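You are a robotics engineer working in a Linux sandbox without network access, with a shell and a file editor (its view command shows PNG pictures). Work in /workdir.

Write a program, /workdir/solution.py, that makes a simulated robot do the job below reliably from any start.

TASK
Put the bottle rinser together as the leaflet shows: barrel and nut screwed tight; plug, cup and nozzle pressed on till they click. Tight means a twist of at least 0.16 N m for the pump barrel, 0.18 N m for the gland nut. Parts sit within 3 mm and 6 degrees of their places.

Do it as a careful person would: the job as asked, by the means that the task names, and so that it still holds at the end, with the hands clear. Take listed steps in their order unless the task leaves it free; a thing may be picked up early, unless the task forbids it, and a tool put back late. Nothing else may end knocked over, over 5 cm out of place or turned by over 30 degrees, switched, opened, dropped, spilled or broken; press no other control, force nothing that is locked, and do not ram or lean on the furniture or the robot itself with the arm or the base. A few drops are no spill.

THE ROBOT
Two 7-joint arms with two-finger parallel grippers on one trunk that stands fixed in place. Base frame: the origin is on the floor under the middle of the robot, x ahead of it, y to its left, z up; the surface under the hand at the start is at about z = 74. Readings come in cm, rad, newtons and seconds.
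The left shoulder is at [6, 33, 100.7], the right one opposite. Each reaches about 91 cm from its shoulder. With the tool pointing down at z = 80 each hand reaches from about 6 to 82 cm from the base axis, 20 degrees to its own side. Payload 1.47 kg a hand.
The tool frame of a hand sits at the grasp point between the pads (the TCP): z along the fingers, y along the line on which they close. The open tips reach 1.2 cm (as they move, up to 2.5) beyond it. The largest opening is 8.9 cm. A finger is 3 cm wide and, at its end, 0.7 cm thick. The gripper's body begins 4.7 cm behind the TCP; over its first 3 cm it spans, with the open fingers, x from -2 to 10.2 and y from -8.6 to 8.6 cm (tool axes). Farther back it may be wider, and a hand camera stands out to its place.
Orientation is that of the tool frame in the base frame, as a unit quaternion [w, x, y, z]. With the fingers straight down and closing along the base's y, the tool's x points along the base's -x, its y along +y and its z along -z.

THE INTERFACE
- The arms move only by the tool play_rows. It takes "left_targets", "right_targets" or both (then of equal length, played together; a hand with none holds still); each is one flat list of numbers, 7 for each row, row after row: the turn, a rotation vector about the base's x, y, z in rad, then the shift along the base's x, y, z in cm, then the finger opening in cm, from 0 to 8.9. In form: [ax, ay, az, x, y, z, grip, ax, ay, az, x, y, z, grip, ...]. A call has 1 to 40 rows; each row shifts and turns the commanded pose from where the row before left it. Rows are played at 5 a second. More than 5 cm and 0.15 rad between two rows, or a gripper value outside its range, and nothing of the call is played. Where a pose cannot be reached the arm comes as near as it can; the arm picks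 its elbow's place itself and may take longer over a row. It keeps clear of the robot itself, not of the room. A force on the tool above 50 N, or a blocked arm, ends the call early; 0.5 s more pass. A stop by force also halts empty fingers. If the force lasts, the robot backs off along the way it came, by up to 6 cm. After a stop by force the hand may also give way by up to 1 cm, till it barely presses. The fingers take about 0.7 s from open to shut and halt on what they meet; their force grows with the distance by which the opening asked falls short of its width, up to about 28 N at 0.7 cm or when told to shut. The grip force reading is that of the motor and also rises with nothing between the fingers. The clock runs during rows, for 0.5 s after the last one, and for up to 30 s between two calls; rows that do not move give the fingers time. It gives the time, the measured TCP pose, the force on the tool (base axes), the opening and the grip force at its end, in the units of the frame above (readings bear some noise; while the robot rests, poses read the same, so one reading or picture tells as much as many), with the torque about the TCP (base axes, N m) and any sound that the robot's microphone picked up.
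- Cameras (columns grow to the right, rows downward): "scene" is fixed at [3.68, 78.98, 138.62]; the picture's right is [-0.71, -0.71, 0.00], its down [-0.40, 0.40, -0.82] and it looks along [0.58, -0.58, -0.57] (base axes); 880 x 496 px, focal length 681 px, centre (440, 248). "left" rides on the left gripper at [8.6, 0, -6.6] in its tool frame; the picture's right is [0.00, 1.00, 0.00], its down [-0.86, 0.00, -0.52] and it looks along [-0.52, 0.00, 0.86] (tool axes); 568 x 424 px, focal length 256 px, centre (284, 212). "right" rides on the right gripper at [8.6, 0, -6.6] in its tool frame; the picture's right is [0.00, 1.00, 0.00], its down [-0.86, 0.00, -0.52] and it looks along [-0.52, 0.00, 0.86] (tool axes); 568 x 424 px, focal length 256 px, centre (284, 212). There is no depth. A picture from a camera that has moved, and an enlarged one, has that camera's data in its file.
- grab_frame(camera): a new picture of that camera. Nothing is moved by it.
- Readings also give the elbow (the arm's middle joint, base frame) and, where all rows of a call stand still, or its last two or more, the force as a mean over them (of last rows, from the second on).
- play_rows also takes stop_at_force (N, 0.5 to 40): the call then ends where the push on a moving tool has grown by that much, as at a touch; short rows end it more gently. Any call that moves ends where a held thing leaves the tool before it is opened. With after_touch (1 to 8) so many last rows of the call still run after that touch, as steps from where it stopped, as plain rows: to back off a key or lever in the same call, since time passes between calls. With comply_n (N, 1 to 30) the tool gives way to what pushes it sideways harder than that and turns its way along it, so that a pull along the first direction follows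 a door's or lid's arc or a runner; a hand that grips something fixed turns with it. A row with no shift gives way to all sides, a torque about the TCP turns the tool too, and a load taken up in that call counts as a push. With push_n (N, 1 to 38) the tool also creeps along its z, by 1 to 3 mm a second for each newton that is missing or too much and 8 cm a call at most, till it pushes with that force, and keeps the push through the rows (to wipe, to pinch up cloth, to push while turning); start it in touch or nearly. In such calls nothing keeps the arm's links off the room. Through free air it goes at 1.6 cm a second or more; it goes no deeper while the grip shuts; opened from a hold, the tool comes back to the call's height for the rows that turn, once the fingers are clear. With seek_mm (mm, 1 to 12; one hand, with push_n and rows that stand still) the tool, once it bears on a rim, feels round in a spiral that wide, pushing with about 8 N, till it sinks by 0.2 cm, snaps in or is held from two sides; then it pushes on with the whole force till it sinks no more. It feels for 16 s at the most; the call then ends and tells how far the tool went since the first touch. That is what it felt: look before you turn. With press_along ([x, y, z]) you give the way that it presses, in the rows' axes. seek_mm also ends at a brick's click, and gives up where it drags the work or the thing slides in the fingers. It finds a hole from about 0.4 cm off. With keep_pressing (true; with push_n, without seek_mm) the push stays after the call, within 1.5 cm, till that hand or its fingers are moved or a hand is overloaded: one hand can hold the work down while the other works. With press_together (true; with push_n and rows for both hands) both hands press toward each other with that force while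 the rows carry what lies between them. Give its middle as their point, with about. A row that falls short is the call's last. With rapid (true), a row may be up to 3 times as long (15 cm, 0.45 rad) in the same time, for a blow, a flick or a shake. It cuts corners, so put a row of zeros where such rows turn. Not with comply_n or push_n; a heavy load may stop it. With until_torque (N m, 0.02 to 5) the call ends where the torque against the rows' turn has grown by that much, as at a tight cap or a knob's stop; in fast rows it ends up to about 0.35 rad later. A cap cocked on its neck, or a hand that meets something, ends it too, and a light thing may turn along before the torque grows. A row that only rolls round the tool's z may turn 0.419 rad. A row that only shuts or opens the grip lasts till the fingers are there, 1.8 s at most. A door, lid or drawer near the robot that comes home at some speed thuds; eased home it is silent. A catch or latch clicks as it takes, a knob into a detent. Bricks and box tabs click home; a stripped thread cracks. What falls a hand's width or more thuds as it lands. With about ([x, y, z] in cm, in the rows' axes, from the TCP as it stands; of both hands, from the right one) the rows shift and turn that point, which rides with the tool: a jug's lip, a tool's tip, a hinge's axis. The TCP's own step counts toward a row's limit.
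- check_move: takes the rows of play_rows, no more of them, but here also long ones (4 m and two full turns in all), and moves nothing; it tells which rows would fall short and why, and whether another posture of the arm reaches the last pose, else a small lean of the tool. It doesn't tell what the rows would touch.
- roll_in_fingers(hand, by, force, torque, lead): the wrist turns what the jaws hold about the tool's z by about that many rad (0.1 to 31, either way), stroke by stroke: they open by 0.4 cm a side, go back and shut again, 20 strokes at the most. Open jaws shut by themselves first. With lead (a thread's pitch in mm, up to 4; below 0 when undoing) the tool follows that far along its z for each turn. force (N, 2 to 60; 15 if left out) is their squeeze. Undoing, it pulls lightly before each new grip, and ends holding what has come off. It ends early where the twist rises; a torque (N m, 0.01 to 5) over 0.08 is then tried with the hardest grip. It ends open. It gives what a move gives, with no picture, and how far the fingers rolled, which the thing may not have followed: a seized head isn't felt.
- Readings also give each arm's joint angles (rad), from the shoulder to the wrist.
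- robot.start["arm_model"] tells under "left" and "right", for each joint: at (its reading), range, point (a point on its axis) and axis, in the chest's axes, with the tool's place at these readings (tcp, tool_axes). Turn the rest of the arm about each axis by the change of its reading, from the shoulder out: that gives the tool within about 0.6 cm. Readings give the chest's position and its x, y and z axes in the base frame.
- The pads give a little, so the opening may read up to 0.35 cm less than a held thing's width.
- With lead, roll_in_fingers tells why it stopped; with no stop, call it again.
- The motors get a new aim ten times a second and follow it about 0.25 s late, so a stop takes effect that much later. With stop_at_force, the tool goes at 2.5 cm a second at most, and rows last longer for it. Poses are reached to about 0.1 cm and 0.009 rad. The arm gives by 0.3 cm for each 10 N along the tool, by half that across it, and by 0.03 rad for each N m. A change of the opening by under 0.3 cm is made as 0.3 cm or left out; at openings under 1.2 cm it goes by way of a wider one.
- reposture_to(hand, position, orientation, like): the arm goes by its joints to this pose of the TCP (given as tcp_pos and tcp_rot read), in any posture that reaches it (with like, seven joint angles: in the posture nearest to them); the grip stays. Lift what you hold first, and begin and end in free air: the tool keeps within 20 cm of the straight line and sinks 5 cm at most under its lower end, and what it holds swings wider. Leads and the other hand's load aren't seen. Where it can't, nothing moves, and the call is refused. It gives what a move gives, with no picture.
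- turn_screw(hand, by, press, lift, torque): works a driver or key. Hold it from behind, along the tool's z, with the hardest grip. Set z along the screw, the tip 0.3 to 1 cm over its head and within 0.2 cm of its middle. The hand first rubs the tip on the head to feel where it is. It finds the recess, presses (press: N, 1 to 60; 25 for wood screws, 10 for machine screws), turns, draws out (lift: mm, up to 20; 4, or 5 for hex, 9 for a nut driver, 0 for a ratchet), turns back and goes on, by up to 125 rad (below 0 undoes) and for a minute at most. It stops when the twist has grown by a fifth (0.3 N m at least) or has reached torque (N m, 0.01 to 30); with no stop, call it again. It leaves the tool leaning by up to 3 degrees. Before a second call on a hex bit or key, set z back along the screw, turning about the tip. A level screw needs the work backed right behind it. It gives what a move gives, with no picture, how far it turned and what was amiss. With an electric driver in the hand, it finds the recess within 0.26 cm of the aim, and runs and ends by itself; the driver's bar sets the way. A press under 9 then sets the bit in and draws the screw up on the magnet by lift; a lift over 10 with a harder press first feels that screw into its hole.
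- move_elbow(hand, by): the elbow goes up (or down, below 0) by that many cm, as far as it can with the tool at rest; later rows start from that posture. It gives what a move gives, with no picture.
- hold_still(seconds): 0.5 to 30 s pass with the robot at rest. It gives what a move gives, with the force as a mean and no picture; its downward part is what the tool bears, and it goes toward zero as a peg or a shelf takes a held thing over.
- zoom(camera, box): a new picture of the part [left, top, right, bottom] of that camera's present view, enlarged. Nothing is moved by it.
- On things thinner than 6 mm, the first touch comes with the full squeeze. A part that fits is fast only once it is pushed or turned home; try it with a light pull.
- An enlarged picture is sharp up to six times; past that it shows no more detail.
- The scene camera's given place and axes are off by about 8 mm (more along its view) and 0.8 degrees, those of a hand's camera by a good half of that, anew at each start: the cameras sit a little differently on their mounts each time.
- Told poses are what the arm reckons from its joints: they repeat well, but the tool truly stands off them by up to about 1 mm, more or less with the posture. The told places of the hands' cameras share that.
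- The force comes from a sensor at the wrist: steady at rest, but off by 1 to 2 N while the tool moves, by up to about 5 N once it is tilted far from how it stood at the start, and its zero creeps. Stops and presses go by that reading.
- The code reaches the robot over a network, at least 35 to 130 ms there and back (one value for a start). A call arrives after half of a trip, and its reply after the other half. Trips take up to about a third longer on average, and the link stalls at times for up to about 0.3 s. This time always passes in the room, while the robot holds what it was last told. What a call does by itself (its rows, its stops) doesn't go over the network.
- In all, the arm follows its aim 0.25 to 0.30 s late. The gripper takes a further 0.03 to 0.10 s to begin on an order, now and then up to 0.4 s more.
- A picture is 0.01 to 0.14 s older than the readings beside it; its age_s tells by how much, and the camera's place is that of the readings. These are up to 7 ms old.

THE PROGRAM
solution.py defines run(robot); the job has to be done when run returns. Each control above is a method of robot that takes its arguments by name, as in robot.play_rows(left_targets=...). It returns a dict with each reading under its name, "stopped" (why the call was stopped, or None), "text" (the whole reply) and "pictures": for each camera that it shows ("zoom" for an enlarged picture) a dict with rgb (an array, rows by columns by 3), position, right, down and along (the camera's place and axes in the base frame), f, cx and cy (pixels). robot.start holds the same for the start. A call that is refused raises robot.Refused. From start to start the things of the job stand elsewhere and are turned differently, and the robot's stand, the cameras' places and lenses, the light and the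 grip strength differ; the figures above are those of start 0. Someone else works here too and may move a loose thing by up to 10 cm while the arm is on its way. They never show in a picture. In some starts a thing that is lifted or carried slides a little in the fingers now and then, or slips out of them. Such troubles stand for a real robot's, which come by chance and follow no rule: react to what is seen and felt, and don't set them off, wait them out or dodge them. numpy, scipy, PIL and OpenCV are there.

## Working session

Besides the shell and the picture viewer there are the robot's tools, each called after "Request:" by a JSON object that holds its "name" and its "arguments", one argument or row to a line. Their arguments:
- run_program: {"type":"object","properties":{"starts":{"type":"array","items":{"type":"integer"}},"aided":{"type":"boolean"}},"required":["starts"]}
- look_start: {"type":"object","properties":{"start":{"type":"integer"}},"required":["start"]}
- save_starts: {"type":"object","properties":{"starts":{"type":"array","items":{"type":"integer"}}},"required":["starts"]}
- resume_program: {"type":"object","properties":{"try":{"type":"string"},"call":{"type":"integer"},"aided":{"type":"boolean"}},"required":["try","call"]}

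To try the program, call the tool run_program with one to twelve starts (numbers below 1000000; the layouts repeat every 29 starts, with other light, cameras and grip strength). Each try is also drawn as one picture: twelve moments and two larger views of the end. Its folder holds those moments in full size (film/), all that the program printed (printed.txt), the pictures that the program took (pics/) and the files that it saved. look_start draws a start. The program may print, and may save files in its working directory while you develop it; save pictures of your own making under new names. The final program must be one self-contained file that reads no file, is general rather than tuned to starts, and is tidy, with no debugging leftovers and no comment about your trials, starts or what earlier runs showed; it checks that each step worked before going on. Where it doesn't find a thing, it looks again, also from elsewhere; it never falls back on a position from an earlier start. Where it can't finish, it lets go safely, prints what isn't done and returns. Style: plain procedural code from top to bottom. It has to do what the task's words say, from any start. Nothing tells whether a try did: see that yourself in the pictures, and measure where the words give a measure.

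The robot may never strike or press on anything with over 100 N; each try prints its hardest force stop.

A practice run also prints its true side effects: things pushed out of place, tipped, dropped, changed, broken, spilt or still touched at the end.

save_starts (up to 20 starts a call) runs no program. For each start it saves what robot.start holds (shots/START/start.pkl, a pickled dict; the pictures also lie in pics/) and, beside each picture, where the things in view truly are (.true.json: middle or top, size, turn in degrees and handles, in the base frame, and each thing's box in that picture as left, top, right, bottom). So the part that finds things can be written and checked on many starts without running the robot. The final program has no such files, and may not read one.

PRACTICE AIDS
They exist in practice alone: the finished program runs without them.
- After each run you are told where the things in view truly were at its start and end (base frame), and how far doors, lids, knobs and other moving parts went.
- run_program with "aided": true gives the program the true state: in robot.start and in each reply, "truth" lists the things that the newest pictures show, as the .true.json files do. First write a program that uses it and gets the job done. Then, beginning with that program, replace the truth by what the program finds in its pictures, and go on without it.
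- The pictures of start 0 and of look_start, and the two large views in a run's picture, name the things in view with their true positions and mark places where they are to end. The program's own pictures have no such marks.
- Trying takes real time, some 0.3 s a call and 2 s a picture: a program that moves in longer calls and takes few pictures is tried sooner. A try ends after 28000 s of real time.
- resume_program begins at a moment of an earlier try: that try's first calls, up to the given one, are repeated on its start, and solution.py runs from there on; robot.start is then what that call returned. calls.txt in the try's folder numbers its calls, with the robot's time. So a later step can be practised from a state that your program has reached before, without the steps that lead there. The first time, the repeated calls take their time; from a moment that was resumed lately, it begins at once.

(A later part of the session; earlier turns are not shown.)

```bash
cd /workdir && cat src/d_*.py
```

```text
# ---------------------------------------------------------------- finding the boards and the leaflet

def polygons_of(view, clouds):
    """A mask of the picture that covers each of these convex clouds of points."""
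    mask = np.zeros(view.rgb.shape[:2], np.uint8)
    for cloud in clouds:
        pixels = np.clip(project(view, cloud), -2e4, 2e4).astype(np.int32)
        cv2.fillConvexPoly(mask, cv2.convexHull(pixels), 1)
    return mask


def corners_of(box):
    return np.stack(np.meshgrid(*np.transpose(box)), axis=-1).reshape(-1, 3)


def finger_mask(view):
    boxes = finger_boxes(view.opening) + [[-0.12], [0.12]]
    boxes[..., 2] = np.maximum(boxes[..., 2], -5.5)
    return polygons_of(view, [carry(view.tool, corners_of(box)) for box in boxes])


def plan_view(views, level):
    """The mean of the views' pictures, laid on a level plane; rows run along x, columns along y."""
    points = np.stack(np.meshgrid(np.arange(20, 105, 0.25), np.arange(-60, 80, 0.25), [level],
                                  indexing="ij"), axis=-1)[:, :, 0]
    total = np.full(points.shape[:2] + (4,), 1e-6)
    for view in views:
        free = np.pad(1.0 - finger_mask(view)[1:-1, 1:-1], 1)
        colours = log_colours(view, 1.4)
        colours -= np.median(colours[free > 0], axis=0)
        layer = sample(np.dstack([colours * free[..., None], free]), project(view, points))
        total += layer * (unit(view.camera[:3, 3] - points)[..., 2:] ** 4)
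    return (total[..., :3] / total[..., 3:]).astype(np.float32)


def find_rectangle(plan, size, level, sides, taken=()):
    """Where a rectangle's rim is highest in the plan, against what lies outside these sides."""
    x, y = np.mgrid[-100:101, -100:101] * 0.25
    best = (-np.inf,)
    for yaw in np.radians(np.arange(-24, 25, 1.5)):
        along, across = x * np.cos(yaw) + y * np.sin(yaw), y * np.cos(yaw) - x * np.sin(yaw)
        beyond = np.array([-along, along, -across, across]) - np.repeat(size, 2)[:, None, None] / 2
        outside, wanted = beyond.max(axis=0), np.isin(beyond.argmax(axis=0), sides)
        pattern = -np.sign(outside) * np.clip(1.3 - np.abs(outside), 0, 0.5) * wanted
        score = cv2.filter2D(plan, -1, (pattern - pattern.sum() * abs(pattern) / abs(pattern).sum()))
        for pose in taken:
            spot = np.round((pose[1::-1, 3] - [-60, 20]) / 0.25).astype(int)
            cv2.circle(score, spot.tolist(), 80, -1e9, -1)
        row, column = np.unravel_index(score.argmax(), score.shape)
        if score[row, column] > best[0]:
            best = score[row, column], frame([20 + row / 4, column / 4 - 60, level], turn(UP * yaw))
    return best[1]


def find_furniture(views):
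    plan = plan_view(views, TABLE + 1)
    wooden = np.abs(plan[..., 0] + plan[..., 2] - 2 * plan[..., 1]) < 0.25
    brown = np.clip(plan[..., 0] - plan[..., 1], -0.1, 0.15) * 3 - np.clip(plan[..., 1], -0.8, 0.3)
    brown = np.where(wooden, brown, 0.3).astype(np.float32)
    rig.boards = {}
    for name, size in BOARDS.items():
        pose = find_rectangle(brown, size, TABLE + 1, (0, 1, 2, 3), rig.boards.values())
        fits = [fit(name, pose @ frame([0, aside, 0]), views, (0.3, 0.12), ON_TABLE)
                for aside in (-0.6, 0, 0.6)]
        rig.boards[name] = max(fits, key=lambda f: sum(agreement(name, f, view) for view in views))
    plan = plan_view(views, TABLE)
    pale = np.clip(plan[..., 2] - plan[..., 0], 0, 0.2) * (np.arange(len(plan)) > 220)[:, None]
    pose = find_rectangle(pale.astype(np.float32), (6, 42), TABLE, (0, 2, 3)) @ frame([-3, 0, 0])
    rig.leaflet = fit("leaflet", pose, views, (0.5, 0.25, 0.12), ON_TABLE)
    rig.ground = np.full(MAP_SHAPE, TABLE, np.float32)
    for name, pose in rig.boards.items():
        paint(rig.ground, carry(pose, rim_of(name)), TABLE + 1)
        for x, y, radius, height, hole in PEGS[name]:
            paint(rig.ground, carry(pose, [x, y, 0] + radius * CIRCLE), TABLE + 1 + height)
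            if hole:
                paint(rig.ground, carry(pose, [x, y, 0] + hole * CIRCLE), TABLE + 1)
    for share in np.linspace(0, 1, 120):
        x, y, z = share * LEAFLET[0] + (1 - share) * LEAFLET[1]
        paint(rig.ground, carry(rig.leaflet, [(x, y, 0), (x, -y, 0), (20, -y, 0), (20, y, 0)]), TABLE + z)


# ---------------------------------------------------------------- height maps

MAP_CORNER, MAP_SHAPE, MAP_CELL = np.array([0, -90]), (1200, 1900), 0.1
CIRCLE = np.array([heading(angle) for angle in np.linspace(0, 2 * np.pi, 32, endpoint=False)])


def cells_of(points):
    cells = np.round((points[..., :2] - MAP_CORNER) / MAP_CELL).astype(np.int32)
    cells = np.clip(cells, 0, np.array(MAP_SHAPE) - 1)
    return cells[..., 0], cells[..., 1]


def paint(heights, corners, height):
    cv2.fillConvexPoly(heights, np.stack(cells_of(corners)[::-1], axis=1), float(height))


def floor_under(points):
    """The height of what a thing would lie on at these places."""
    floor = rig.ground[cells_of(points)]
    if "bowl" in rig.fitted:
        inside = np.linalg.norm(points[..., :2] - rig.bowl[:2, 3], axis=-1) < 8
        floor = np.where(inside, TABLE + (6.4 if "grid" in rig.fitted else 0.8), floor)
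    return floor


def rest_error(name, pose):
    """How far the part floats over what it could lie on, is sunk into it, or overhangs it."""
    points = carry(pose, surface_of(name, 0.08 * size_of(name)))
    gaps = points[:, 2] - floor_under(points + 0.2 * CIRCLE[::8, None])
    bearing = points[gaps.min(axis=0) < max(gaps.min(), 0) + 0.2] - middle_of(name, pose)
    overhang = (bearing @ CIRCLE.T).min(axis=0).max() - 0.15 * size_of(name)
    return max(gaps.min(), -gaps.max(axis=0).min(), overhang, 0)


# ---------------------------------------------------------------- finding the parts

def scale_of(view):
    """About how many pixels a cm takes on the table."""
    ray = view.camera[:3, :3] @ np.r_[(view.rgb.shape[1::-1] - 2 * view.centre) / 2 / view.f, 1]
    return view.f * -ray[2] / (view.camera[2, 3] - TABLE - 2)


def colour_masks(view, colour):
    """Masks of what looks like this colour, from a lenient one to a strict one."""
    picture = log_colours(view, scale_of(view) / 40)
    red, blue = picture[..., 0] - picture[..., 1], picture[..., 2] - picture[..., 1]
    if colour == "red":
        return [(red > 0.3) & (red + blue > level) for level in (0.25, 0.5)]
    if colour == "orange":
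        return [(red > level) & (red + blue < 0.35) & (2 * red + blue > 0) for level in (0.48, 0.56)]
    if colour == "yellow":
        return [(blue < level) & (red > 0) & (red < 0.55) for level in (-0.65, -0.9)]
    if colour == "green":
        return [(red < level) & (blue < 0) for level in (0.0, -0.15)]
    if colour == "blue":
        return [(blue > level) & (blue > red + level) for level in (-0.12, -0.03, 0.08)]
    if colour == "black":
        return [(picture.max(axis=2) < np.log(level)) & (abs(red + blue) < 0.25) & (blue < 0.1)
                for level in (80, 64, 50, 40, 31)]
    if colour == "white":
        pale = blue - red
        plain = (abs(red + blue) < 0.2) & (pale < 0)
        return [plain & (pale > level) for level in np.median(pale) + np.arange(-0.03, 0.3, 0.04)]
    speckles = speckle_in(view), speckle_in(view, cv2.MORPH_BLACKHAT)
    return [speckle > level for speckle in speckles for level in (0.07, 0.12, 0.2, 0.33)]


def disc(radius):
    return cv2.getStructuringElement(cv2.MORPH_ELLIPSE, (2 * int(radius) + 3,) * 2)


def speckle_in(view, kind=cv2.MORPH_TOPHAT):
    """How much the picture glitters round each pixel, as bright steel does."""
    scale = scale_of(view)
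    grey = log_colours(view, scale / 45, 10)[..., 1]
    glints = cv2.morphologyEx(grey, kind, disc(0.12 * scale))
    return cv2.morphologyEx(glints, cv2.MORPH_CLOSE, disc(0.2 * scale))


def outlines_in(view, colour, covered):
    """Each patch of the colour as the planes through the eye that touch it from all sides.

    A plane is (normal, offset, weight); it weighs little where something cuts the patch off.
    """
    cut = cv2.dilate(np.pad(covered[1:-1, 1:-1], 1, constant_values=1), np.ones((7, 7)))
    sides = np.array([heading(a)[:2] for a in np.arange(24) * np.pi / 12])
    speck = disc((0.1 if colour == "steel" else 0.04) * scale_of(view))
    outlines = []
    for mask in colour_masks(view, colour):
        mask = cv2.morphologyEx((mask & (covered == 0)).astype(np.uint8), cv2.MORPH_OPEN, speck)
        for contour in cv2.findContours(mask, cv2.RETR_LIST, cv2.CHAIN_APPROX_SIMPLE)[0]:
            if cv2.contourArea(contour, True) < -(0.4 * scale_of(view)) ** 2:
                touch = contour[(contour[:, 0] @ sides.T).argmax(axis=0), 0]
                offsets = ((touch - view.centre) * sides).sum(axis=1) + 0.5
                normals = unit(np.c_[sides, -offsets / view.f]) @ view.camera[:3, :3].T
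                weights = np.where(cut[touch[:, 1], touch[:, 0]], 1e-3, 1.0)
                outlines.append(np.c_[normals, normals @ view.camera[:3, 3], weights])
    return outlines


def extent_of(name, axes, normals):
    """How far a part with each of these axes reaches from its middle along each normal."""
    section = SECTIONS[name] if name != "grid" else np.r_[SECTIONS[name], SECTIONS["hub"]]
    radii, heights = cv2.convexHull(section.astype(np.float32))[:, 0].T
    cosines = (axes @ normals.T)[..., None]
    return (cosines * (heights - height_of(name) / 2)
            + np.sqrt(np.maximum(1 - cosines ** 2, 0)) * radii).max(axis=2)


def axes_to_try(name, count):
    """Axes spread evenly over all the ways that the part may lie; the first is upright."""
    lowest = {"bowl": 1, "grid": 0.9, "seal": 0, "strainer": 0, "spring": 0}.get(name, -1)
    rises = np.linspace(1, lowest, int(count * (1 - lowest) / 2) + 1)
    angles, flat = 2.39996 * np.arange(len(rises)), np.sqrt(1 - rises ** 2)
    return np.c_[flat * np.cos(angles), flat * np.sin(angles), rises]


def fit_outline(name, planes, axes, floor=TABLE + 0.6, firmness=0.02):
    """For each axis, where the part's middle lies within the planes, and how well it fits."""
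    planes = np.r_[planes, [[0, 0, -1, -floor, firmness]]]
    normals, weights = planes[:, :3], planes[:, 4]
    wanted = planes[:, 3] - extent_of(name, axes, normals)
    tolerance = 0.07 + 0.025 * size_of(name)
    trust = np.ones_like(wanted)
    for width in (8, 4, 2, 1.5):
        weighted = (trust * weights)[:, None] * normals.T
        middles = np.linalg.solve(weighted @ normals, weighted @ wanted[..., None])[..., 0]
        misses = (middles @ normals.T - wanted) / tolerance
        trust = 1 / (1 + (misses / width) ** 2) ** 2
        trust[:, -1] = 1
    quality = (1 / (1 + misses[:, :-1] ** 2)) @ weights[:-1] / (0.3 + 0.7 * weights[:-1]).sum()
    return middles, quality / (1 + (misses[:, -1] * tolerance / 2.5) ** 4)


def pose_from(name, middle, axis):
    return frame(middle - axis * height_of(name) / 2, tipped(axis))


def covered_in(view, name):
    """Where the fingers, or things that could be taken for the part, are in the picture."""
    clouds = [carry(rig.leaflet, LEAFLET)] if COLOURS[name] in ("white", "steel") else []
    if name == "ball":
        clouds += [(carry(pose, surface_of(other, 0.5)) + 0.25 * CIRCLE[::8, None]).reshape(-1, 3)
                   for other, pose in things("ball")
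                   if other != "bowl" and unit(pose[:3, 3] - view.camera[:3, 3]) @ view.camera[:3, 2] > 0.4]
    return finger_mask(view) | polygons_of(view, clouds)


def on_table(point):
    """Whether a part could be there; the leaflet shows pictures of all of them."""
    ahead, aside, _ = carry(inverse(rig.leaflet), point)
    return 20 < point[0] < 95 and abs(point[1]) < 75 and (ahead < -0.6 or abs(aside) > 24)


def sightings_of(name, views):
    """Patches in the shape of the part as (quality, middle, view's index, planes), best first."""
    found, axes = [], axes_to_try(name, 150)
    for index, view in enumerate(views):
        for planes in outlines_in(view, COLOURS[name], covered_in(view, name)):
            if fit_outline(name, planes, axes[::12])[1].max() > 0.1:
                middles, quality = fit_outline(name, planes, axes)
                found.append((quality.max(), middles[quality.argmax()], index, planes))
    found = [s for s in found if s[0] > 0.25 and on_table(s[1])]
    return sorted(found, key=lambda s: -s[0])


def in_sight(view, point, share=0.48):
    pixel = project(view, point) / view.rgb.shape[1::-1]
    return (abs(pixel - 0.5) < share).all() and not behind_fingers(view, point[None], 0.2)[0]


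def ball_places(views):
    """Small pale and glittering spots as (score, pose), best first."""
    points = np.stack(np.meshgrid(np.arange(24, 88, 0.15), np.arange(-55, 65, 0.15), [0],
                                  indexing="ij"), axis=-1)[:, :, 0]
    floor = cv2.morphologyEx(floor_under(points), cv2.MORPH_OPEN, disc(8))
    points[..., 2] = floor + 0.95
    total, count = np.zeros((2,) + floor.shape)
    for view in views:
        picture = log_colours(view, 1)
        free = np.pad(1 - covered_in(view, "ball")[1:-1, 1:-1], 1).astype(np.float32)
        pale = np.clip(picture[..., 2] - picture[..., 0], -0.8, 0)
        pale, glitter, free = np.moveaxis(sample(np.dstack([pale, speckle_in(view), free]),
                                                 project(view, points)), 2, 0)
        pale, glitter = (cv2.morphologyEx(cv2.GaussianBlur(layer, (0, 0), 1.6), cv2.MORPH_TOPHAT, disc(6))
                         for layer in (pale, glitter))
        free = cv2.erode(free, disc(1))
        total += np.tanh(3.2 * np.sqrt(pale * glitter)) * free
        count += free
    score, found = total / np.maximum(count, 1.5), []
    for _ in range(5):
        best = np.unravel_index(score.argmax(), score.shape)
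        found.append((score[best], frame([*points[best][:2], floor[best]])))
        cv2.circle(score, (int(best[1]), int(best[0])), 12, 0, -1)
    return found


def best_pose(name, planes, views, presence):
    """The pose that best explains the planes and the views' edges, as (score, pose)."""
    axes, options = axes_to_try(name, 3000), []
    middles, quality = fit_outline(name, planes, axes)
    left = quality * (quality > 0.6 * quality.max())
    while left.max() > 0 and len(options) < 4:
        best = left.argmax()
        left *= axes @ axes[best] < 0.9
        options.append((quality[best], pose_from(name, middles[best], axes[best]), FREE))
    for floor in np.unique(floor_under(middles[quality.argmax()] + CIRCLE))[:3]:
        for chosen in (axes[:1], np.r_[CIRCLE, CIRCLE @ turn(UP * np.pi / 32)]):
            middles, quality = fit_outline(name, planes, chosen, floor, 1e4)
            best = quality.argmax()
            if quality[best] > 0.4 * options[0][0]:
                options.append((quality[best], pose_from(name, middles[best], chosen[best]), SETTLED))
    if name == "barrel":
        # Its wall takes on the colour of the table, so that only its top may be in the outline.
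        quality, pose, _ = options[0]
        top = max(pose[:3, 3], carry(pose, UP * height_of(name)), key=lambda end: end[2])
        for foot in top + np.r_[[0 * UP], 0.8 * CIRCLE[::6]]:
            pose = frame([*foot[:2], np.median(floor_under(foot + 2.6 * CIRCLE))])
            options.append((quality, fit(name, pose, views, (0.6,), ON_TABLE), SETTLED))
    results = []
    for quality, pose, slack in options:
        score = quality * presence
        if name != "spring":
            pose = fit(name, pose, views, (0.25, 0.12, 0.06), slack)
            score = 0.3 * score + 0.7 * np.mean([agreement(name, pose, view) for view in views])
        score *= 0.3 + 0.7 * np.mean([in_sight(view, middle_of(name, pose), 0.5) for view in views])
        score *= 1 - 0.4 * min(rest_error(name, pose), 0.7) - 0.08 * (pose[2, 2] < -0.7)
        results.append((score * (1.05 if slack == SETTLED else 1), pose))
    return max(results, key=lambda result: result[0])


def locate(name, views):
    """The part's most likely poses in these views as (score, pose), best first."""
    if name == "ball":
        return ball_places(views)
    sightings, used, results = sightings_of(name, views), set(), []

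    def showing(seed):
        """The sightings whose patches cover the middle of this one, which comes first."""
        return [seed] + [k for k, (*_, planes) in enumerate(sightings)
                         if (planes[:, :3] @ sightings[seed][1] - planes[:, 3]).max() < 0.4]

    for seed in range(len(sightings)):
        if seed in used or len(results) == 4:
            continue
        alike = [k for k in showing(seed) if sightings[k][2] == sightings[seed][2]]
        near = max(map(showing, alike[:6]), key=lambda some: len({sightings[k][2] for k in some}))
        used.update(alike + near)
        spot, group = sightings[near[0]][1], dict(sightings[k][2:] for k in reversed(near))
        seeing = [view for index, view in enumerate(views) if index in group or in_sight(view, spot)]
        presence = len(group) / max(len(seeing), 2)
        results.append(best_pose(name, np.concatenate(list(group.values())), seeing, presence))
    return sorted(results, key=lambda result: -result[0])
```

```bash
cd /workdir && cat src/e_*.py src/f_*.py
```

```text
# ---------------------------------------------------------------- keeping clear of things

BODY_BOXES = np.array([[(-2.4, -5, -13), (3, 5, -4.7)], [(6.5, -2.2, -10), (11, 2.2, -5.4)],
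                       [(2, -1.5, -18), (9, 1.5, -8)], [(-4.8, -4.8, -32), (4.8, 4.8, -13)]])
YAWS = np.arange(24) * np.pi / 12
NEAREST = 21


def hand_boxes(opening):
    return np.concatenate([finger_boxes(opening), BODY_BOXES])


@cache
def hand_points(opening):
    """Points all over the hand in the tool frame, closest together on the fingers."""
    clouds = []
    for low, high in hand_boxes(opening):
        spacing = np.clip(-0.2 * high[2], 0.35, 1.6)
        steps = [np.linspace(a, b, int((b - a) / spacing) + 2) for a, b in zip(low, high)]
        points = np.stack(np.meshgrid(*steps), axis=-1).reshape(-1, 3)
        clouds.append(points[((points == low) | (points == high)).any(axis=1)])
    return np.concatenate(clouds)


def points_of(name, pose):
    return carry(pose, surface_of(name, 0.2 + 0.05 * size_of(name)))


def obstacles(but=None):
    return np.concatenate([points_of(*thing) for thing in things(but)] + [np.zeros((0, 3))])


def clearance(tool, opening, points):
    """How far the hand stays from the furniture and from these points, up to 0.6 cm."""
    local = hand_points(round(opening, 1))
    hand = carry(tool, local) + np.outer(np.where(local[:, 2] > -1, 0.12, -0.4), UP)
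    hand = hand[(hand[:, 2] < TABLE + 3) | (hand[:, 0] > rig.leaflet[0, 3] - 8)]
    room = 0.0
    for margin in (0.15, 0.35, 0.6):
        if (hand[:, 2] < rig.ground[cells_of(hand + margin * CIRCLE[::8, None])]).any():
            break
        room = margin
    near = carry(inverse(tool), points)
    near = near[(np.abs(near - [3, 0, -14]) < [9, 9.5, 18]).all(axis=1), None]
    boxes = hand_boxes(opening)
    outside = np.maximum(boxes[:, 0] - near, near - boxes[:, 1]).clip(0)
    return np.linalg.norm(outside, axis=2).min(initial=room)


def rise_needed(points, margin=1.5):
    """How far these points must rise to pass over everything; below 0 if they could sink."""
    rise = (rig.ground[cells_of(points + [margin, 0, 0])] - points[:, 2]).max()
    for name, pose in things():
        middle, cloud = middle_of(name, pose), points_of(name, pose)
        radius = np.linalg.norm(cloud[:, :2] - middle[:2], axis=1).max()
        over = np.linalg.norm(points[:, :2] - middle[:2], axis=1) < radius + margin
        rise = max(rise, cloud[:, 2].max() - points[over, 2].min(initial=1e3))
    return rise + margin


def moving_points(hand, wider):
    """Points of the hand and of what it holds, in the tool frame."""
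    clouds = [hand_points(round(opening, 1))[::5] for opening in (opening_of(hand), wider)]
    return np.concatenate(clouds + ([points_of(*rig.held[hand])] if rig.held[hand] else []))


def in_range(hand, pose):
    """The pose, shifted level so that the wrist is neither too far out nor too near the trunk."""
    away = flange_of(hand, pose)
    too_far = np.linalg.norm(away[:2]) - np.sqrt(max(72 ** 2 - max(away[2], 14) ** 2, 0))
    return shifted(pose, [max(NEAREST - away[0], 0), 0, 0] - max(too_far, 0) * unit(away * [1, 1, 0]))


def way_over(hand, goal, joints, opening):
    """Poses that lead up, across over everything and down to the goal.

    The wrist turns the way that its joints allow, and does so well in front of the leaflet.
    """
    start, first, cloud = rig.aim[hand], joints_of(hand), moving_points(hand, opening)
    distance = np.linalg.norm((goal - start)[:2, 3])
    count = int(max(np.abs(joints - first).max() / 0.25, distance / 3)) + 1
    shares = np.linspace(0, 1, count + 1)
    axes = [start[:3, :3]] + [arm_pose(hand, first + share * (joints - first))[0][:3, :3]
                              for share in shares[1:-1]] + [goal[:3, :3]]
    line = [in_range(hand, frame(start[:3, 3] + share * (goal - start)[:3, 3], turned))
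            for share, turned in zip(shares, axes)]
    ways = []
    for limit in (200, 66, 56):
        way = [start] + [shifted(pose, [min(limit - pose[0, 3], 0), 0, 0]) for pose in line] + [goal]
        level = max(pose[2, 3] + rise_needed(carry(pose, cloud)) for pose in way)
        if distance > 6:
            level = max(level, TABLE + 9 - min((cloud @ turned[2]).min() for turned in axes))
        ways.append((level - 0.02 * min(limit, 76), way, level))
        if level < TABLE + 17:
            break
    _, way, level = min(ways, key=lambda option: option[0])
    way = [shifted(pose, UP * max(level - pose[2, 3], 0)) for pose in way]
    return way[:1] + [pose for last, pose in zip(way, way[1:]) if np.abs(pose - last).max() > 1e-3]


def go(hand, poses, step=3.5, **options):
    """A move that must not be stopped."""
    if poses and play(hand, rows_through(hand, poses, step), **options)["stopped"]:
        raise Trouble(f"the {hand} hand was stopped: {rig.reading['stopped']}")


def travel(hand, goal, opening=None):
    """Takes the hand to the goal, changing its opening once it is up; the other makes room first."""
    if rig.working not in (None, hand):
        park(rig.working)
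    rig.working, joints = hand, posture_for(hand, goal)
    if joints is None:
        raise Trouble(f"the {hand} hand can't reach a pose")
    opening = rig.grip[hand] if opening is None else opening
    way = way_over(hand, goal, joints, opening)
    if way[0][2, 3] > rig.aim[hand][2, 3] + 0.1:
        go(hand, way[:1], 2.5)
    rig.grip[hand] = opening
    go(hand, way[1:] or way, 3.0 if rig.held[hand] else 4.5)
    short = np.linalg.norm(difference(tool_pose(hand), way[-1]) * np.repeat([15, 1], 3))
    if short > 2 or abs(joints_of(hand)[4] - joints[4]) > 1.8:
        rise(hand, TABLE + 26)
        high = shifted(way[-1], UP * max(TABLE + 26 - way[-1][2, 3], 0))
        reposture(hand, in_range(hand, high), joints)
        go(hand, way_over(hand, goal, joints, opening))
    if np.abs(rig.aim[hand] - goal).max() > 1e-3:
        go(hand, [goal], 2.5, **({"stop_at_force": 10} if rig.held[hand] else {}))


def rise(hand, level):
    go(hand, [shifted(rig.aim[hand], UP * max(level - rig.aim[hand][2, 3], 0))], 2.5)


def parking_pose(hand):
    return pointing_down([28, 42 * SIDE[hand], TABLE + 26], 1.4 * SIDE[hand])


def park(hand):
    """Takes the empty hand aside, and brings its elbow back if that has swung far round."""
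    rig.working, pose = None, parking_pose(hand)
    travel(hand, pose, OPEN)
    if abs(joints_of(hand)[0] - posture_for(hand, pose)[0]) > 1.3:
        reposture(hand, pose, posture_for(hand, pose))
    rig.working = None


def effort(hand, tool):
    """A rough price for holding the tool so: far out, close in, across, turned round, after a change."""
    away = flange_of(hand, tool)
    facing = unit(away[:2]) @ unit(tool[:2, 0])
    return (max(np.linalg.norm(away) - 62, 0) / 30 + max(NEAREST - away[0], 0) / 8
            + max(-SIDE[hand] * tool[1, 3] - 5, 0) / 15 + 0.1 * (1 - facing) + 0.5 * (facing < -0.85)
            + 0.3 * (rig.working not in (None, hand)))


def awkwardness(joints):
    """A price for a wrist that is near the end of its turn, straight or bent backward."""
    return max(abs(joints[6]) - 2.4, 0) + np.clip(0.3 - joints[5], 0, 0.4) + max(abs(joints[4]) - 1.2, 0)


def cheapest_first(options, surcharge):
    """Yields options, given as (price, ...), by their price plus a surcharge that is slow to
    work out; a surcharge of None rules an option out. After mishaps chance has a say, too."""
    queue = sorted((option[0] + 0.25 * rig.mishaps * rig.chance.random(), index, False)
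                   for index, option in enumerate(options))
    while queue:
        price, index, final = heapq.heappop(queue)
        if final:
            yield options[index][1:]
        elif (more := surcharge(*options[index][1:])) is not None:
            heapq.heappush(queue, (price + more, index, True))


def approach_of(tool):
    """The way that is nearest to straight up and slides the pads along themselves."""
    return unit(UP - tool[2, 1] * tool[:3, 1])


def tightness(hand, tool, openings, points):
    """A price for how narrowly the hand gets to this pose, or None if it doesn't."""
    room = 1.0
    for back in (0, 1, 2.5, 5):
        room = min(room, clearance(shifted(tool, back * approach_of(tool)), openings[0], points))
        if room < 0.1:
            return None
    joints = posture_for(hand, tool)
    if joints is None or posture_for(hand, shifted(tool, 7 * approach_of(tool))) is None:
        return None
    if clearance(tool, openings[1], np.zeros((0, 3))) < 0.1:
        return None
    return 3 * max(0.45 - room, 0) + awkwardness(joints)


# ---------------------------------------------------------------- looking round

def close_up(hand, name, pose, spare=0.8):
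    return zoom_on(hand, middle_of(name, pose), 1.1 * size_of(name) + spare)


def wide_view(hand):
    """The camera's whole view, put together from four enlarged quarters."""
    half = rig.picture_size[hand] / 2
    boxes = [np.r_[half * corner, half * corner + half] for corner in ((0, 0), (1, 0), (0, 1), (1, 1))]
    tiles = [view_of(hand, call("zoom", camera=hand, box=box.tolist())["pictures"]["zoom"])
             for box in boxes]
    tiles[0].rgb = np.vstack([np.hstack([tile.rgb for tile in tiles[k:k + 2]]) for k in (0, 2)])
    return tiles[0]


def survey():
    """Views of the whole table, each time from another line."""
    x, height = ((57, 26), (42, 30), (61, 27))[rig.surveys % 3]
    rig.surveys += 1
    views = []
    for hand, stops in (("left", (44, 22, 0)), ("right", (-2, -24))):
        for y in stops:
            look_from(hand, pointing_down([x, y, TABLE + height], SIDE[hand] * np.pi / 2))
            views.append(wide_view(hand))
    return views


def look_pose(hand, point, yaw, pitches, distance):
    """A pose in free air that points the camera at the point, as (price, tool, joints), or None."""
    for price, pitch in enumerate(pitches):
        tool = pointing_down((0, 0, 0), yaw, pitch)
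        camera = tool @ rig.mount[hand]
        tool = shifted(tool, point - distance * camera[:3, 2] - camera[:3, 3])
        lift = max(rise_needed(carry(tool, hand_points(OPEN)[::5]), 2), TABLE + 15 - tool[2, 3], 0)
        tool = shifted(tool, lift * UP)
        joints = posture_for(hand, tool) if lift < 9 else None
        if joints is not None and joints[5] > 0.2:
            return 0.2 * price + 0.03 * lift + effort(hand, tool) + awkwardness(joints), tool, joints
    return None


def hidden_share(name, pose, eye):
    points = points_of(name, pose)
    return behind_parts(things(name), points[::len(points) // 40 + 1], eye).mean()


def two_looks(name, pose, distance=25):
    """A hand and two poses of it that show the part freely from two sides."""
    pairs, middle = [], middle_of(name, pose)
    for hand in HANDS:
        looks = []
        for yaw in YAWS[::2] + rig.chance.uniform(0, 0.5) if SIDE[hand] * middle[1] > -18 else ():
            if look := look_pose(hand, middle, yaw, (0, 0.25, -0.25, -0.45), distance):
                price, tool, joints = look
                price += 2 * hidden_share(name, pose, (tool @ rig.mount[hand])[:3, 3])
                looks.append((price, yaw, joints[6], tool))
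        for first, second in permutations(looks, 2):
            turning = abs(first[2] - joints_of(hand)[6]) + abs(second[2] - first[2]) + abs(second[2])
            price = first[0] + second[0] + np.cos(first[1] - second[1]) ** 2 + 0.04 * turning
            pairs.append((price, hand, (first[3], second[3])))
    if not pairs:
        raise Trouble(f"no hand can look at the {name}")
    return min(pairs, key=lambda pair: pair[0])[1:]


def look_from(hand, tool):
    if abs(joints_of(hand)[0]) > 2.5:
        if rig.working not in (None, hand):
            park(rig.working)
        park(hand)
    travel(hand, tool, OPEN)
    rest(hand)


def taken_by_other(name, pose, claimed):
    """Whether a sighting is only another part, whose place is known."""
    middle = middle_of(name, pose)
    return any(np.linalg.norm(middle - middle_of(other, place)) < max(1.2, 0.4 * size_of(other))
               for other, place in claimed if other not in (name, "bowl"))


def find_parts(views):
    """Notes where the parts that aren't fitted lie, and other places where they might."""
    wanted = [name for name in COLOURS if name not in rig.fitted and name != "bowl"]
    before, rig.loose = rig.loose, {name: pose for name, pose in rig.loose.items() if name == "bowl"}
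    rig.guesses = {name: [] for name in COLOURS}
    for names in ([name for name in wanted if name != "ball"], {"ball"} & set(wanted)):
        found = [(score * (1.4 if np.linalg.norm((pose - before.get(name, 0))[:2, 3]) < 1.5 else 1), name, pose)
                 for name in names for score, pose in locate(name, views)]
        for score, name, pose in sorted(found, key=lambda sighting: -sighting[0]):
            if name not in rig.loose and not taken_by_other(name, pose, things()):
                rig.loose[name] = pose
            else:
                rig.guesses[name].append(pose)


def find_bowl(views):
    """The bowl's pose from the outline of its colour."""
    sightings = sightings_of("bowl", views)
    if not sightings:
        raise Trouble("the bowl is not in sight")
    return frame([*sightings[0][1][:2], TABLE])


def take_stock():
    """Looks over the whole table, and into the bowl, for the loose parts."""
    views = survey()
    if "bowl" in rig.fitted:
        hand, tools = two_looks("bowl", rig.bowl, 22)
        for tool in tools:
            look_from(hand, tool)
            views.append(see_bowl(hand))
    else:
        rig.loose["bowl"] = fit("bowl", find_bowl(views), views, (0.6, 0.3, 0.12), (1, 1) + (1e-4,) * 4)
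    find_parts(views)


def tell_from_nozzle(found, views):
    """The plug looks much like the nozzle; a place is left to the one that fits it better."""
    rivals = locate("nozzle", views)
    for score, pose in found:
        same = [rival for rival in rivals if taken_by_other("plug", pose, [("nozzle", rival[1])])]
        if score > 0.3 and same and same[0][0] > score:
            rig.loose["nozzle"] = same[0][1]
        elif score > 0.3 and taken_by_other("plug", pose, [t for t in things() if t[0] == "nozzle"]):
            del rig.loose["nozzle"]


def look_closely(name, guess):
    """Two close views of a place; gives them if they show the part, and notes its pose."""
    for _ in range(2):
        try:
            hand, tools = two_looks(name, guess)
        except Trouble:
            return None
        views = []
        for tool in tools:
            look_from(hand, tool)
            views.append(close_up(hand, name, guess, 2.2))
        found = locate(name, views)
        if name == "plug":
            tell_from_nozzle(found, views)
        found = [(score, pose) for score, pose in found if not taken_by_other(name, pose, things())]
        if not found:
            return None
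        for score, pose in found:
            if np.linalg.norm(middle_of(name, pose) - middle_of(name, guess)) < 2.2 and score > 0.3:
                rig.loose[name] = pose
                return views
        guess = found[0][1]
    return None


def seek(name):
    """Close views of a loose part, wherever it has got to."""
    for surveys_left in (3, 2, 1, 0):
        guesses = [rig.loose[name]] if name in rig.loose else []
        for guess in guesses + (rig.guesses[name][:2] if surveys_left < 3 else []):
            if views := look_closely(name, guess):
                return views
        if surveys_left:
            take_stock()
    raise Lost(f"the {name} is nowhere to be seen")


def see_bowl(hand):
    """Refits the bowl to a new picture from where the hand is."""
    others = things("bowl") + ([(rig.held[hand][0], held_pose(hand))] if rig.held[hand] else [])
    view = close_up(hand, "bowl", rig.bowl, 0)
    bowl = fit("bowl", rig.bowl, [view], (0.4, 0.2, 0.1, 0.05), UPRIGHT, others=others)
    if agreement("bowl", bowl, view, others) < 0.25:
        wide = zoom_on(hand, rig.bowl[:3, 3], 40)
        bowl = fit("bowl", find_bowl([wide]), [wide], (0.8, 0.4, 0.2, 0.1), UPRIGHT)
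        if agreement("bowl", bowl, wide) < 0.25 or np.linalg.norm(bowl - rig.bowl) > 12:
            raise Trouble("the bowl is not where it was")
    rig.bowl = frame([*bowl[:2, 3], TABLE])
    return view


# ---------------------------------------------------------------- calibrating the hand cameras

def calibration_views(hand, bowl, count):
    middle, looks = middle_of("bowl", bowl), []
    for index, yaw in enumerate(YAWS):
        pitches = ((0, -0.25, -0.45), (-0.25, 0, -0.45), (0.3, 0, -0.25))[index % 3]
        if look := look_pose(hand, middle, yaw, pitches, (24, 31)[index % 2]):
            looks.append(look)
    looks.sort(key=lambda look: look[2][6] * np.sign(-joints_of(hand)[6] or 1))
    if len(looks) < 3:
        raise Trouble(f"the {hand} hand can't look at the bowl")
    views = []
    for index in np.unique(np.linspace(0, len(looks) - 1, count).round().astype(int)):
        look_from(hand, looks[index][1])
        views.append(close_up(hand, "bowl", bowl, 1.5))
    return views


def remount(hand, mount, views):
    rig.mount[hand] = mount
    for view in views:
        view.camera = view.tool @ rig.mount[view.hand]


def calibrate(hand, bowl, count):
    """Finds how the camera truly sits on the hand from views of the bowl; gives the bowl's pose."""
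    views, mount = calibration_views(hand, bowl, count), rig.mount[hand]
    slopes, places = [[0, 0, 0, 0, 0, 3], *(0.03 * np.eye(6)[:3])], [3 * TABLE, 0, 0, 0]
    for view in views:
        for _, middle, _, _ in sightings_of("bowl", [view])[:1]:
            alone = fit("bowl", pose_from("bowl", middle, UP), [view], (0.5, 0.25, 0.1), UPRIGHT)
            slopes += np.c_[-view.camera[:3, :3], np.eye(3)].tolist()
            places += alone[:3, 3].tolist()
    rough = np.linalg.lstsq(np.array(slopes), np.array(places), rcond=None)[0]
    total = np.r_[rough[:3], 0, 0, 0, rough[3:] - [*rough[3:5], TABLE]]
    slack = np.array([0.6, 0.6, 0.6, 0.01, 0.01, 0.01, 1, 1, 0.02])
    for reach in np.repeat([0.5, 0.25, 0.12, 0.06, 0.05], 2):
        remount(hand, mount @ nudge(total[:6]), views)
        bowl = frame([*rough[3:5], TABLE] + total[6:])
        matches = []
        for view in views:
            points, directions = edges_in(view, "bowl", bowl)
            ways, misses, strengths = match_edges(view, points, directions, reach)
            matches.append((np.c_[-motion_slopes(points, ways, view.camera), ways], misses, strengths))
        total += robust_step(*map(np.concatenate, zip(*matches)), reach, slack, total)
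    if min(agreement("bowl", bowl, view) for view in views) < 0.35:
        rig.mount[hand] = mount
        raise Trouble(f"the {hand} camera's views of the bowl don't agree")
    return bowl
```

```bash
cd /workdir && cat src/g_*.py
```

```text
# ---------------------------------------------------------------- taking and putting down

# Width between the pads, height of the gripped point, its depth behind the finger tips, and
# the tool's pitches against the part with which it can be fitted.
GRIPS = {"bowl": (2.18, 2.4, 0.8, (0, 0.2)), "strainer": (5.39, 1.6, 0.8, (0, 0.25, -0.25)),
         "plug": (1.8, 1.55, 0.55, (0,)), "seal": (0.66, 0.25, 0.15, (0.6, 0.75)),
         "barrel": (3.42, 4.7, 1.5, (0,)), "ball": (1.4, 0.7, 0.45, (0,)),
         "spring": (2.15, 3.75, 0.75, (0,)), "plunger": (0.89, 7.8, 1.6, (0, 0.25, -0.25, 0.45)),
         "bush": (1.81, 1.75, 0.45, (0,)), "nut": (4.2, 1.2, 0.4, (0,)),
         "grid": (5.5, 1.75, 0.33, (-0.65,)), "cup": (5.4, 3.1, 0.5, (0, 0.2)),
         "nozzle": (1.7, 1.1, 0.6, (0,))}
# Heights at which a part may be gripped just to turn it over or to bring it nearer.
SPARE_LEVELS = {"strainer": (1.2, 2.0), "plug": (1.5, 2.05), "seal": (), "barrel": (3.75, 5.0),
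                "ball": (0.7,), "spring": (2.25, 3.3), "plunger": (5.8,), "bush": (1.6, 1.95),
                "nut": (0.8, 1.3), "grid": (1.75,), "cup": (3.05,), "nozzle": (0.9, 1.55), "bowl": ()}
SQUEEZED_TO = {"spring": 1.8}
MOST_LEAN = 1.02


def hold_of(name, pitch, level, aside, depth):
    """The part's pose in the tool frame when the pads take it across its axis."""
    axes = pointing_down((0, 0, 0), 0, pitch)[:3, :3].T
    return frame([aside, 0, tip_reach(GRIPS[name][0]) - depth], axes) @ frame(-level * UP)


def pitch_of(held):
    return np.arctan2(held[0, 2], -held[2, 2])


def wall_hold(pitch, side, depth):
    """The seal stays round only if it is held by its wall; a finger's corner fits into its hole."""
    corner = frame([-1.5, 0, tip_reach(GRIPS["seal"][0])], pointing_down((0, 0, 0), 0, pitch)[:3, :3].T)
    return corner @ frame([-depth / np.tan(2 * pitch), 1.46 * side, depth - height_of("seal")])


def fitting_holds(name):
    """Holds with which the part can be fitted, as (price, held); the best one comes first."""
    _, level, depth, pitches = GRIPS[name]
    if name == "seal":
        return [(0, wall_hold(pitch, side, level + depth)) for pitch in pitches for side in (-1, 1)]
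    asides = {"grid": (0.9,), "plug": (0,), "ball": (0, 0.6, -0.6, 1, -1)}.get(name, (0, 0.6, -0.6))
    return [(abs(pitch) + abs(aside) + 5 * higher, hold_of(name, pitch, level, aside, depth - higher))
            for pitch in pitches for aside in asides for higher in (0, 0.1)]


def spare_holds(name, pitches):
    return [(0.3 * index + 0.4 * abs(aside) + 0.5 * (0.9 - depth), hold_of(name, pitch, level, aside, depth))
            for index, level in enumerate(SPARE_LEVELS[name]) for pitch in pitches
            for aside in (0, -0.65, 0.65, -1.05, 1.05) for depth in (0.9, 0.5, 0.22)]


def openings_for(name):
    """The fingers' opening on their way to the part, and on it."""
    width = GRIPS[name][0]
    return width + (1.0 if name == "seal" else 1.2), SQUEEZED_TO.get(name, width)


def stays_up(name, pose, tool):
    """Whether the finger tips and the camera stay above the level that the part lies on."""
    shut = openings_for(name)[1]
    corners = [(x, y * (shut / 2 + 0.7), tip_reach(shut)) for x in (-1.5, 1.5) for y in (-1, 1)]
    return carry(tool, corners + [(11.5, 0, -5)])[:, 2].min() > lowest_of(name, pose) - 0.05


def grasps_of(name, pose, holds):
    """Yields the ways to take a part with one of these holds as (hand, held, tool), best first."""
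    level = turn(UP * np.arctan2(pose[1, 2], pose[0, 2])) @ turn([0, tilt_of(pose), 0])
    spun = [frame(pose[:3, 3], level @ turn(UP * spin)) for spin in YAWS]
    points, options = np.r_[obstacles(name), points_of(name, pose)], []
    for price, held in holds:
        for tool in np.array(spun) @ inverse(held):
            lean, roll = np.arccos(np.clip(-tool[2, 2], -1, 1)), abs(tool[2, 1])
            if lean < MOST_LEAN and roll < 0.55 and stays_up(name, pose, tool):
                options += [(price + 0.4 * lean + roll + effort(hand, tool), hand, held, tool)
                            for hand in HANDS if within_reach(hand, tool)]
    return cheapest_first(options, lambda hand, _, tool: tightness(hand, tool, openings_for(name), points))


def room_round(spots, name):
    """How far the part would be from the boards and the other parts at these spots, up to 6 cm."""
    rims = [carry(pose, line_edges(rim_of(board))[0]) for board, pose in rig.boards.items()]
    points = np.concatenate(rims + [obstacles(name)[::3]])
    gaps = np.linalg.norm(spots[:, None, :2] - points[:, :2], axis=2).min(axis=1)
    return np.minimum(gaps - size_of(name), 6)


def free_spots(name, hand):
    """Two places on the bare table in front of the hand, well away from everything."""
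    spots = np.array([(x, y * SIDE[hand], TABLE) for x in (34, 37, 40, 43) for y in range(2, 32, 2)])
    room = room_round(spots, name)
    score = room - 0.05 * np.abs(spots[:, :2] - [40, 20 * SIDE[hand]]).sum(axis=1)
    return [spots[index] for index in np.argsort(-score)[:4:3] if room[index] > 1]


def places_for(name, hand, held, lean):
    """Yields tool poses of this lean that put the held part on a free spot, best first."""
    points, options = obstacles(name), []
    level = pointing_down((0, 0, 0), 0, lean)
    if abs(lean) > MOST_LEAN or not stays_up(name, level @ held, level):
        return iter(())
    for index, spot in enumerate(free_spots(name, hand)):
        for yaw in YAWS:
            tool = pointing_down((0, 0, 0), yaw, lean)
            below = [*middle_of(name, tool @ held)[:2], lowest_of(name, tool @ held)]
            tool = shifted(tool, spot - below)
            options.append((0.5 * index + effort(hand, tool), tool))
    found = cheapest_first(options, lambda tool: tightness(hand, tool, openings_for(name), points))
    return (tool for tool, in found)


def plan_standing(name, pose):
    """A grasp of the part and a pose that then stands it on a free spot, or None."""
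    pitches = (0, 0.25, -0.25, 0.45, -0.45, 0.62, -0.62, 0.8, -0.8, 0.96, -0.96)
    holds = [(price + 0.3 * abs(pitch_of(held)), held) for price, held in spare_holds(name, pitches)
             if stays_up(name, np.eye(4), inverse(held))]
    for hand, held, tool in islice(grasps_of(name, pose, fitting_holds(name) + holds), 12):
        for place in places_for(name, hand, held, pitch_of(held)):
            return hand, held, tool, place
    return None


def laying_leans(name, held, tilt):
    """The tool's leans at which it can set the part down with this tilt."""
    leans = [(pitch_of(held) + sign * tilt + np.pi) % (2 * np.pi) - np.pi for sign in (-1, 1)]
    tools = {lean: pointing_down((0, 0, 0), 0, lean) for lean in leans if abs(lean) < MOST_LEAN}
    return [lean for lean, tool in tools.items() if stays_up(name, tool @ held, tool)]


def plan_laying(name, pose):
    """A grasp of the part and a pose that lays it down so that it can be stood up next.

    A part that stands on its head is at least tilted so far that it settles on its side.
    """
    tilt = tilt_of(pose)
    pitches = [sign * tilt + lean for sign in (-1, 1) for lean in (0, 0.3, -0.3, 0.6, -0.6, 0.95, -0.95)]
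    for lying in [tilt] if 0.8 < tilt < 1.9 else (np.pi / 2, 1.9, 2.2):
        holds = [hold for hold in spare_holds(name, pitches) if laying_leans(name, hold[1], lying)]
        for hand, held, tool in islice(grasps_of(name, pose, holds), 30):
            for lean in laying_leans(name, held, lying):
                for place in islice(places_for(name, hand, held, lean), 0, 24, 3):
                    if tilt > 1.9 or plan_standing(name, place @ held):
                        return hand, held, tool, place
    return None


def held_pose(hand):
    return tool_pose(hand) @ rig.held[hand][1]


def is_gripped(hand, name):
    """Whether the fingers stand as far apart as they do on this part; the cup gives a little."""
    expected = GRIPS[name][0] - (0.35 if name == "cup" else 0.1)
    return abs(opening_of(hand) - expected) < (0.2 if name == "spring" else 0.4)


def refit_held(hand):
    """Refits the pose of the part between the pads to a new picture; tells whether it is seen.

    One picture says little about distance, so unless the part has slid or swung round, it is
    moved only across the line of sight.
    """
    name, held = rig.held[hand]
    view, reaches = close_up(hand, name, shifted(held_pose(hand), -0.3 * UP), 1), (0.2, 0.1, 0.05, 0.03)
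    pose, gripped = view.tool @ held, carry(view.tool, [0, 0, tip_reach(GRIPS[name][0]) - 0.4])
    sight, across = unit(gripped - view.camera[:3, 3]), view.tool[:3, 1]
    basis = frame(gripped, np.c_[np.cross(across, sight), across, sight])

    def refitted(start, swing=1e-4):
        if name == "spring":
            return start
        slack = (0.1, 0.05, 0.3 if name == "seal" else 1e-4, 1e-4, swing, 1e-4)
        return fit(name, start, [view], reaches[name != "seal":], slack, basis)

    options = [(0, refitted(pose))]
    for slide in np.arange(-0.55, GRIPS[name][2] + 0.9, 0.35):
        slid = fit(name, shifted(pose, -slide * UP), [view], reaches, (1e-4, 1e-4, 0.3) + (1e-4,) * 3)
        if abs(slid[2, 3] - pose[2, 3]) > 0.15:
            options.append((0.04, refitted(slid)))
    for swing in (0, 0.15, -0.15) if name not in ("spring", "seal") else ():
        swung = refitted(basis @ frame(axes=turn([0, swing, 0])) @ inverse(basis) @ pose, 0.1)
        angle = np.linalg.norm(difference(swung, pose)[:3])
        if angle > 0.02:
            options.append((0.06 + 0.4 * angle, swung))
    score, pose = max(((agreement(name, option, view) - doubt, option) for doubt, option in options),
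                      key=lambda option: option[0])
    if score > 0.25:
        rig.held[hand] = name, inverse(view.tool) @ pose
    return score > 0.25 or name == "spring"


def is_held(hand):
    """Whether the part is between the pads as it should be."""
    name = rig.held[hand][0]
    return is_gripped(hand, name) and (name in ("bowl", "ball", "cup") or refit_held(hand))


def see_held(hand):
    if not is_held(hand):
        raise Trouble(f"the {rig.held[hand][0]} is not held as it should be")


def take(name, hand, held, tool, views):
    """Grips a loose part and lifts it a little."""
    pose, (wide, shut) = rig.loose[name], openings_for(name)
    top = points_of(name, pose)[:, 2].max() if name != "bowl" else TABLE + 6
    back = approach_of(tool) * np.clip(top + 2 - carry(tool, hand_points(round(shut, 1)))[:, 2].min(), 2, 7)
    travel(hand, shifted(tool, back), min(wide + 2, OPEN))
    rest(hand)
    if name not in ("spring", "ball"):
        view, others = close_up(hand, name, pose), things(name)
        again = fit(name, pose, views + [view], (0.12, 0.06), SETTLED if tilt_of(pose) < 0.02 else FREE,
                    others=others)
        if agreement(name, again, view, others) < 0.17:
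            raise Trouble(f"the {name} is no longer where it was")
        tool, pose = again @ inverse(pose) @ tool, again
    rig.grip[hand] = wide
    go(hand, [shifted(tool, back)] * 3)
    move(hand, tool, 1.0, stop_at_force=6)
    rest(hand)
    if np.linalg.norm((tool_pose(hand) - tool)[:3, 3]) > 0.45:
        raise Trouble(f"the fingers met something on their way to the {name}")
    truly = inverse(tool_pose(hand)) @ pose
    set_grip(hand, SQUEEZED_TO.get(name, 0))
    if not is_gripped(hand, name):
        raise Trouble(f"the fingers did not close on the {name}")
    rig.held[hand] = name, shifted(truly, (held - truly)[:3] @ [0, 0, GRIPS[name][1], 1] * [0, 1, 0])
    del rig.loose[name]
    go(hand, [shifted(rig.aim[hand], 2.5 * approach_of(tool))], 0.7)
    rest(hand)
    see_held(hand)


def release(hand, opening, lift):
    """Lets the part go, first only loosely so that the pads still guide it, and draws back."""
    name = rig.held[hand][0]
    rig.held[hand] = None
    if name != "seal":
        set_grip(hand, max(GRIPS[name][0], opening_of(hand)) + 0.4)
    set_grip(hand, max(opening, opening_of(hand) + 0.4))
    go(hand, [shifted(rig.aim[hand], lift * approach_of(rig.aim[hand]))], 1.5)


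def lower(hand, goal, beyond):
    """Goes down to the goal and a little beyond it, till the tool touches something."""
    if not move(hand, shifted(goal, 0.7 * UP), 0.5, stop_at_force=3)["stopped"]:
        move(hand, shifted(goal, -beyond * UP), 0.2, stop_at_force=2.5)
    rest(hand)


def put_down(hand, place):
    """Sets the held part on the table from about this pose of the tool."""
    name = rig.held[hand][0]
    travel(hand, shifted(place, 2.5 * UP))
    rest(hand)
    beyond = 0.3 if is_held(hand) else 1.2
    held = rig.held[hand][1]
    if tilt_of(place @ held) < 0.3:
        place = upright_over(held, (place @ held)[:3, 3], place)
    lower(hand, shifted(place, UP * (TABLE - lowest_of(name, place @ held))), beyond)
    rig.loose[name] = shifted(held_pose(hand), UP * (TABLE - lowest_of(name, held_pose(hand))))
    release(hand, openings_for(name)[0] + (0.6 if name != "seal" else 0), 3)


def upright_over(held, target, like):
    """The tool pose nearest to the given one that holds the part upright with its foot there."""
    tool = frame(axes=tipped((like @ held)[:3, 2]).T @ like[:3, :3])
    return shifted(tool, target - (tool @ held)[:3, 3])


def shift_seal(pose):
    """Takes the seal round its outside, too lightly to squash it, and sets it down a little aside."""
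    points, middle = obstacles("seal"), middle_of("seal", pose)
    start = np.array([*middle[:2], lowest_of("seal", pose)])
    spots = start + 4.5 * CIRCLE
    floors = floor_under(spots[:, None] + np.r_[2.2 * CIRCLE, CIRCLE])
    room = np.linalg.norm(spots[:, None, :2] - points[:, :2], axis=2).min(axis=1, initial=6)
    best = np.argmax(room - 5 * np.ptp(floors, axis=1) - abs(floors.max(axis=1) - start[2]))
    end = np.array([*spots[best, :2], floors[best].max()])
    tools = [pointing_down(start + UP * (tip_reach(3.5) + 0.05), yaw) for yaw in YAWS]
    options = [(effort(hand, tool), hand, tool) for hand in HANDS for tool in tools]
    for hand, tool in cheapest_first(options, lambda hand, tool: tightness(hand, tool, (4.6, 3.5), points)):
        travel(hand, shifted(tool, 2.5 * UP), 4.6)
        lower(hand, tool, 0)
        set_grip(hand, 3.42)
        over = shifted(tool, UP * (max(end[2] - start[2], 0) + 1.1))
        play(hand, rows_through(hand, [over, shifted(over, (end - start) * [1, 1, 0])], 0.8))
        lower(hand, shifted(rig.aim[hand], UP * (end[2] - start[2] + tool[2, 3] - rig.aim[hand][2, 3])), -0.1)
        set_grip(hand, 4.6)
        rig.loose["seal"] = frame([*rig.aim[hand][:2, 3], end[2]])
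        return rise(hand, rig.aim[hand][2, 3] + 3)
    raise Trouble("the fingers can't get at the seal")


def lift_out(name, pose):
    """Takes a part that lies hemmed in by its two ends, and lays it on a free spot."""
    length, points = height_of(name), obstacles(name)
    openings, azimuth = (min(length + 1, OPEN), length), np.arctan2(pose[1, 2], pose[0, 2])
    middle = [*middle_of(name, pose)[:2], lowest_of(name, pose) + 0.3 + tip_reach(length)]
    tools = [pointing_down(middle, azimuth + side * np.pi / 2) @ frame([aside, 0, 0])
             for side in (-1, 1) for aside in (0, 0.6, -0.6, 1.1, -1.1)]
    options = [(effort(hand, tool) + np.linalg.norm(tool[:3, 3] - middle), hand, tool)
               for hand in HANDS for tool in tools if abs(pose[2, 2]) < 0.6 and length < OPEN]
    for hand, tool in cheapest_first(options, lambda hand, tool: tightness(hand, tool, openings, points)):
        for place in places_for(name, hand, inverse(tool) @ pose, 0):
            travel(hand, shifted(tool, 7 * UP), openings[0])
            lower(hand, tool, 0)
            set_grip(hand, length - 0.5)
            rig.held[hand] = name, inverse(tool) @ rig.loose.pop(name)
            return put_down(hand, place)
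    raise Trouble(f"the fingers can't get at the {name}")


def fetch(name):
    """Gets the part into a hand, ready to be fitted; stands it up or frees it first if it has to."""
    for _ in range(6):
        views = seek(name)
        pose = rig.loose[name]
        for hand, held, tool in grasps_of(name, pose, fitting_holds(name)):
            take(name, hand, held, tool, views)
            return hand
        if name == "seal":
            shift_seal(pose)
        elif plan := plan_standing(name, pose) or plan_laying(name, pose):
            take(name, *plan[:3], views)
            put_down(plan[0], plan[3])
        else:
            lift_out(name, pose)
    raise Trouble(f"the {name} won't come to lie as it should")
```

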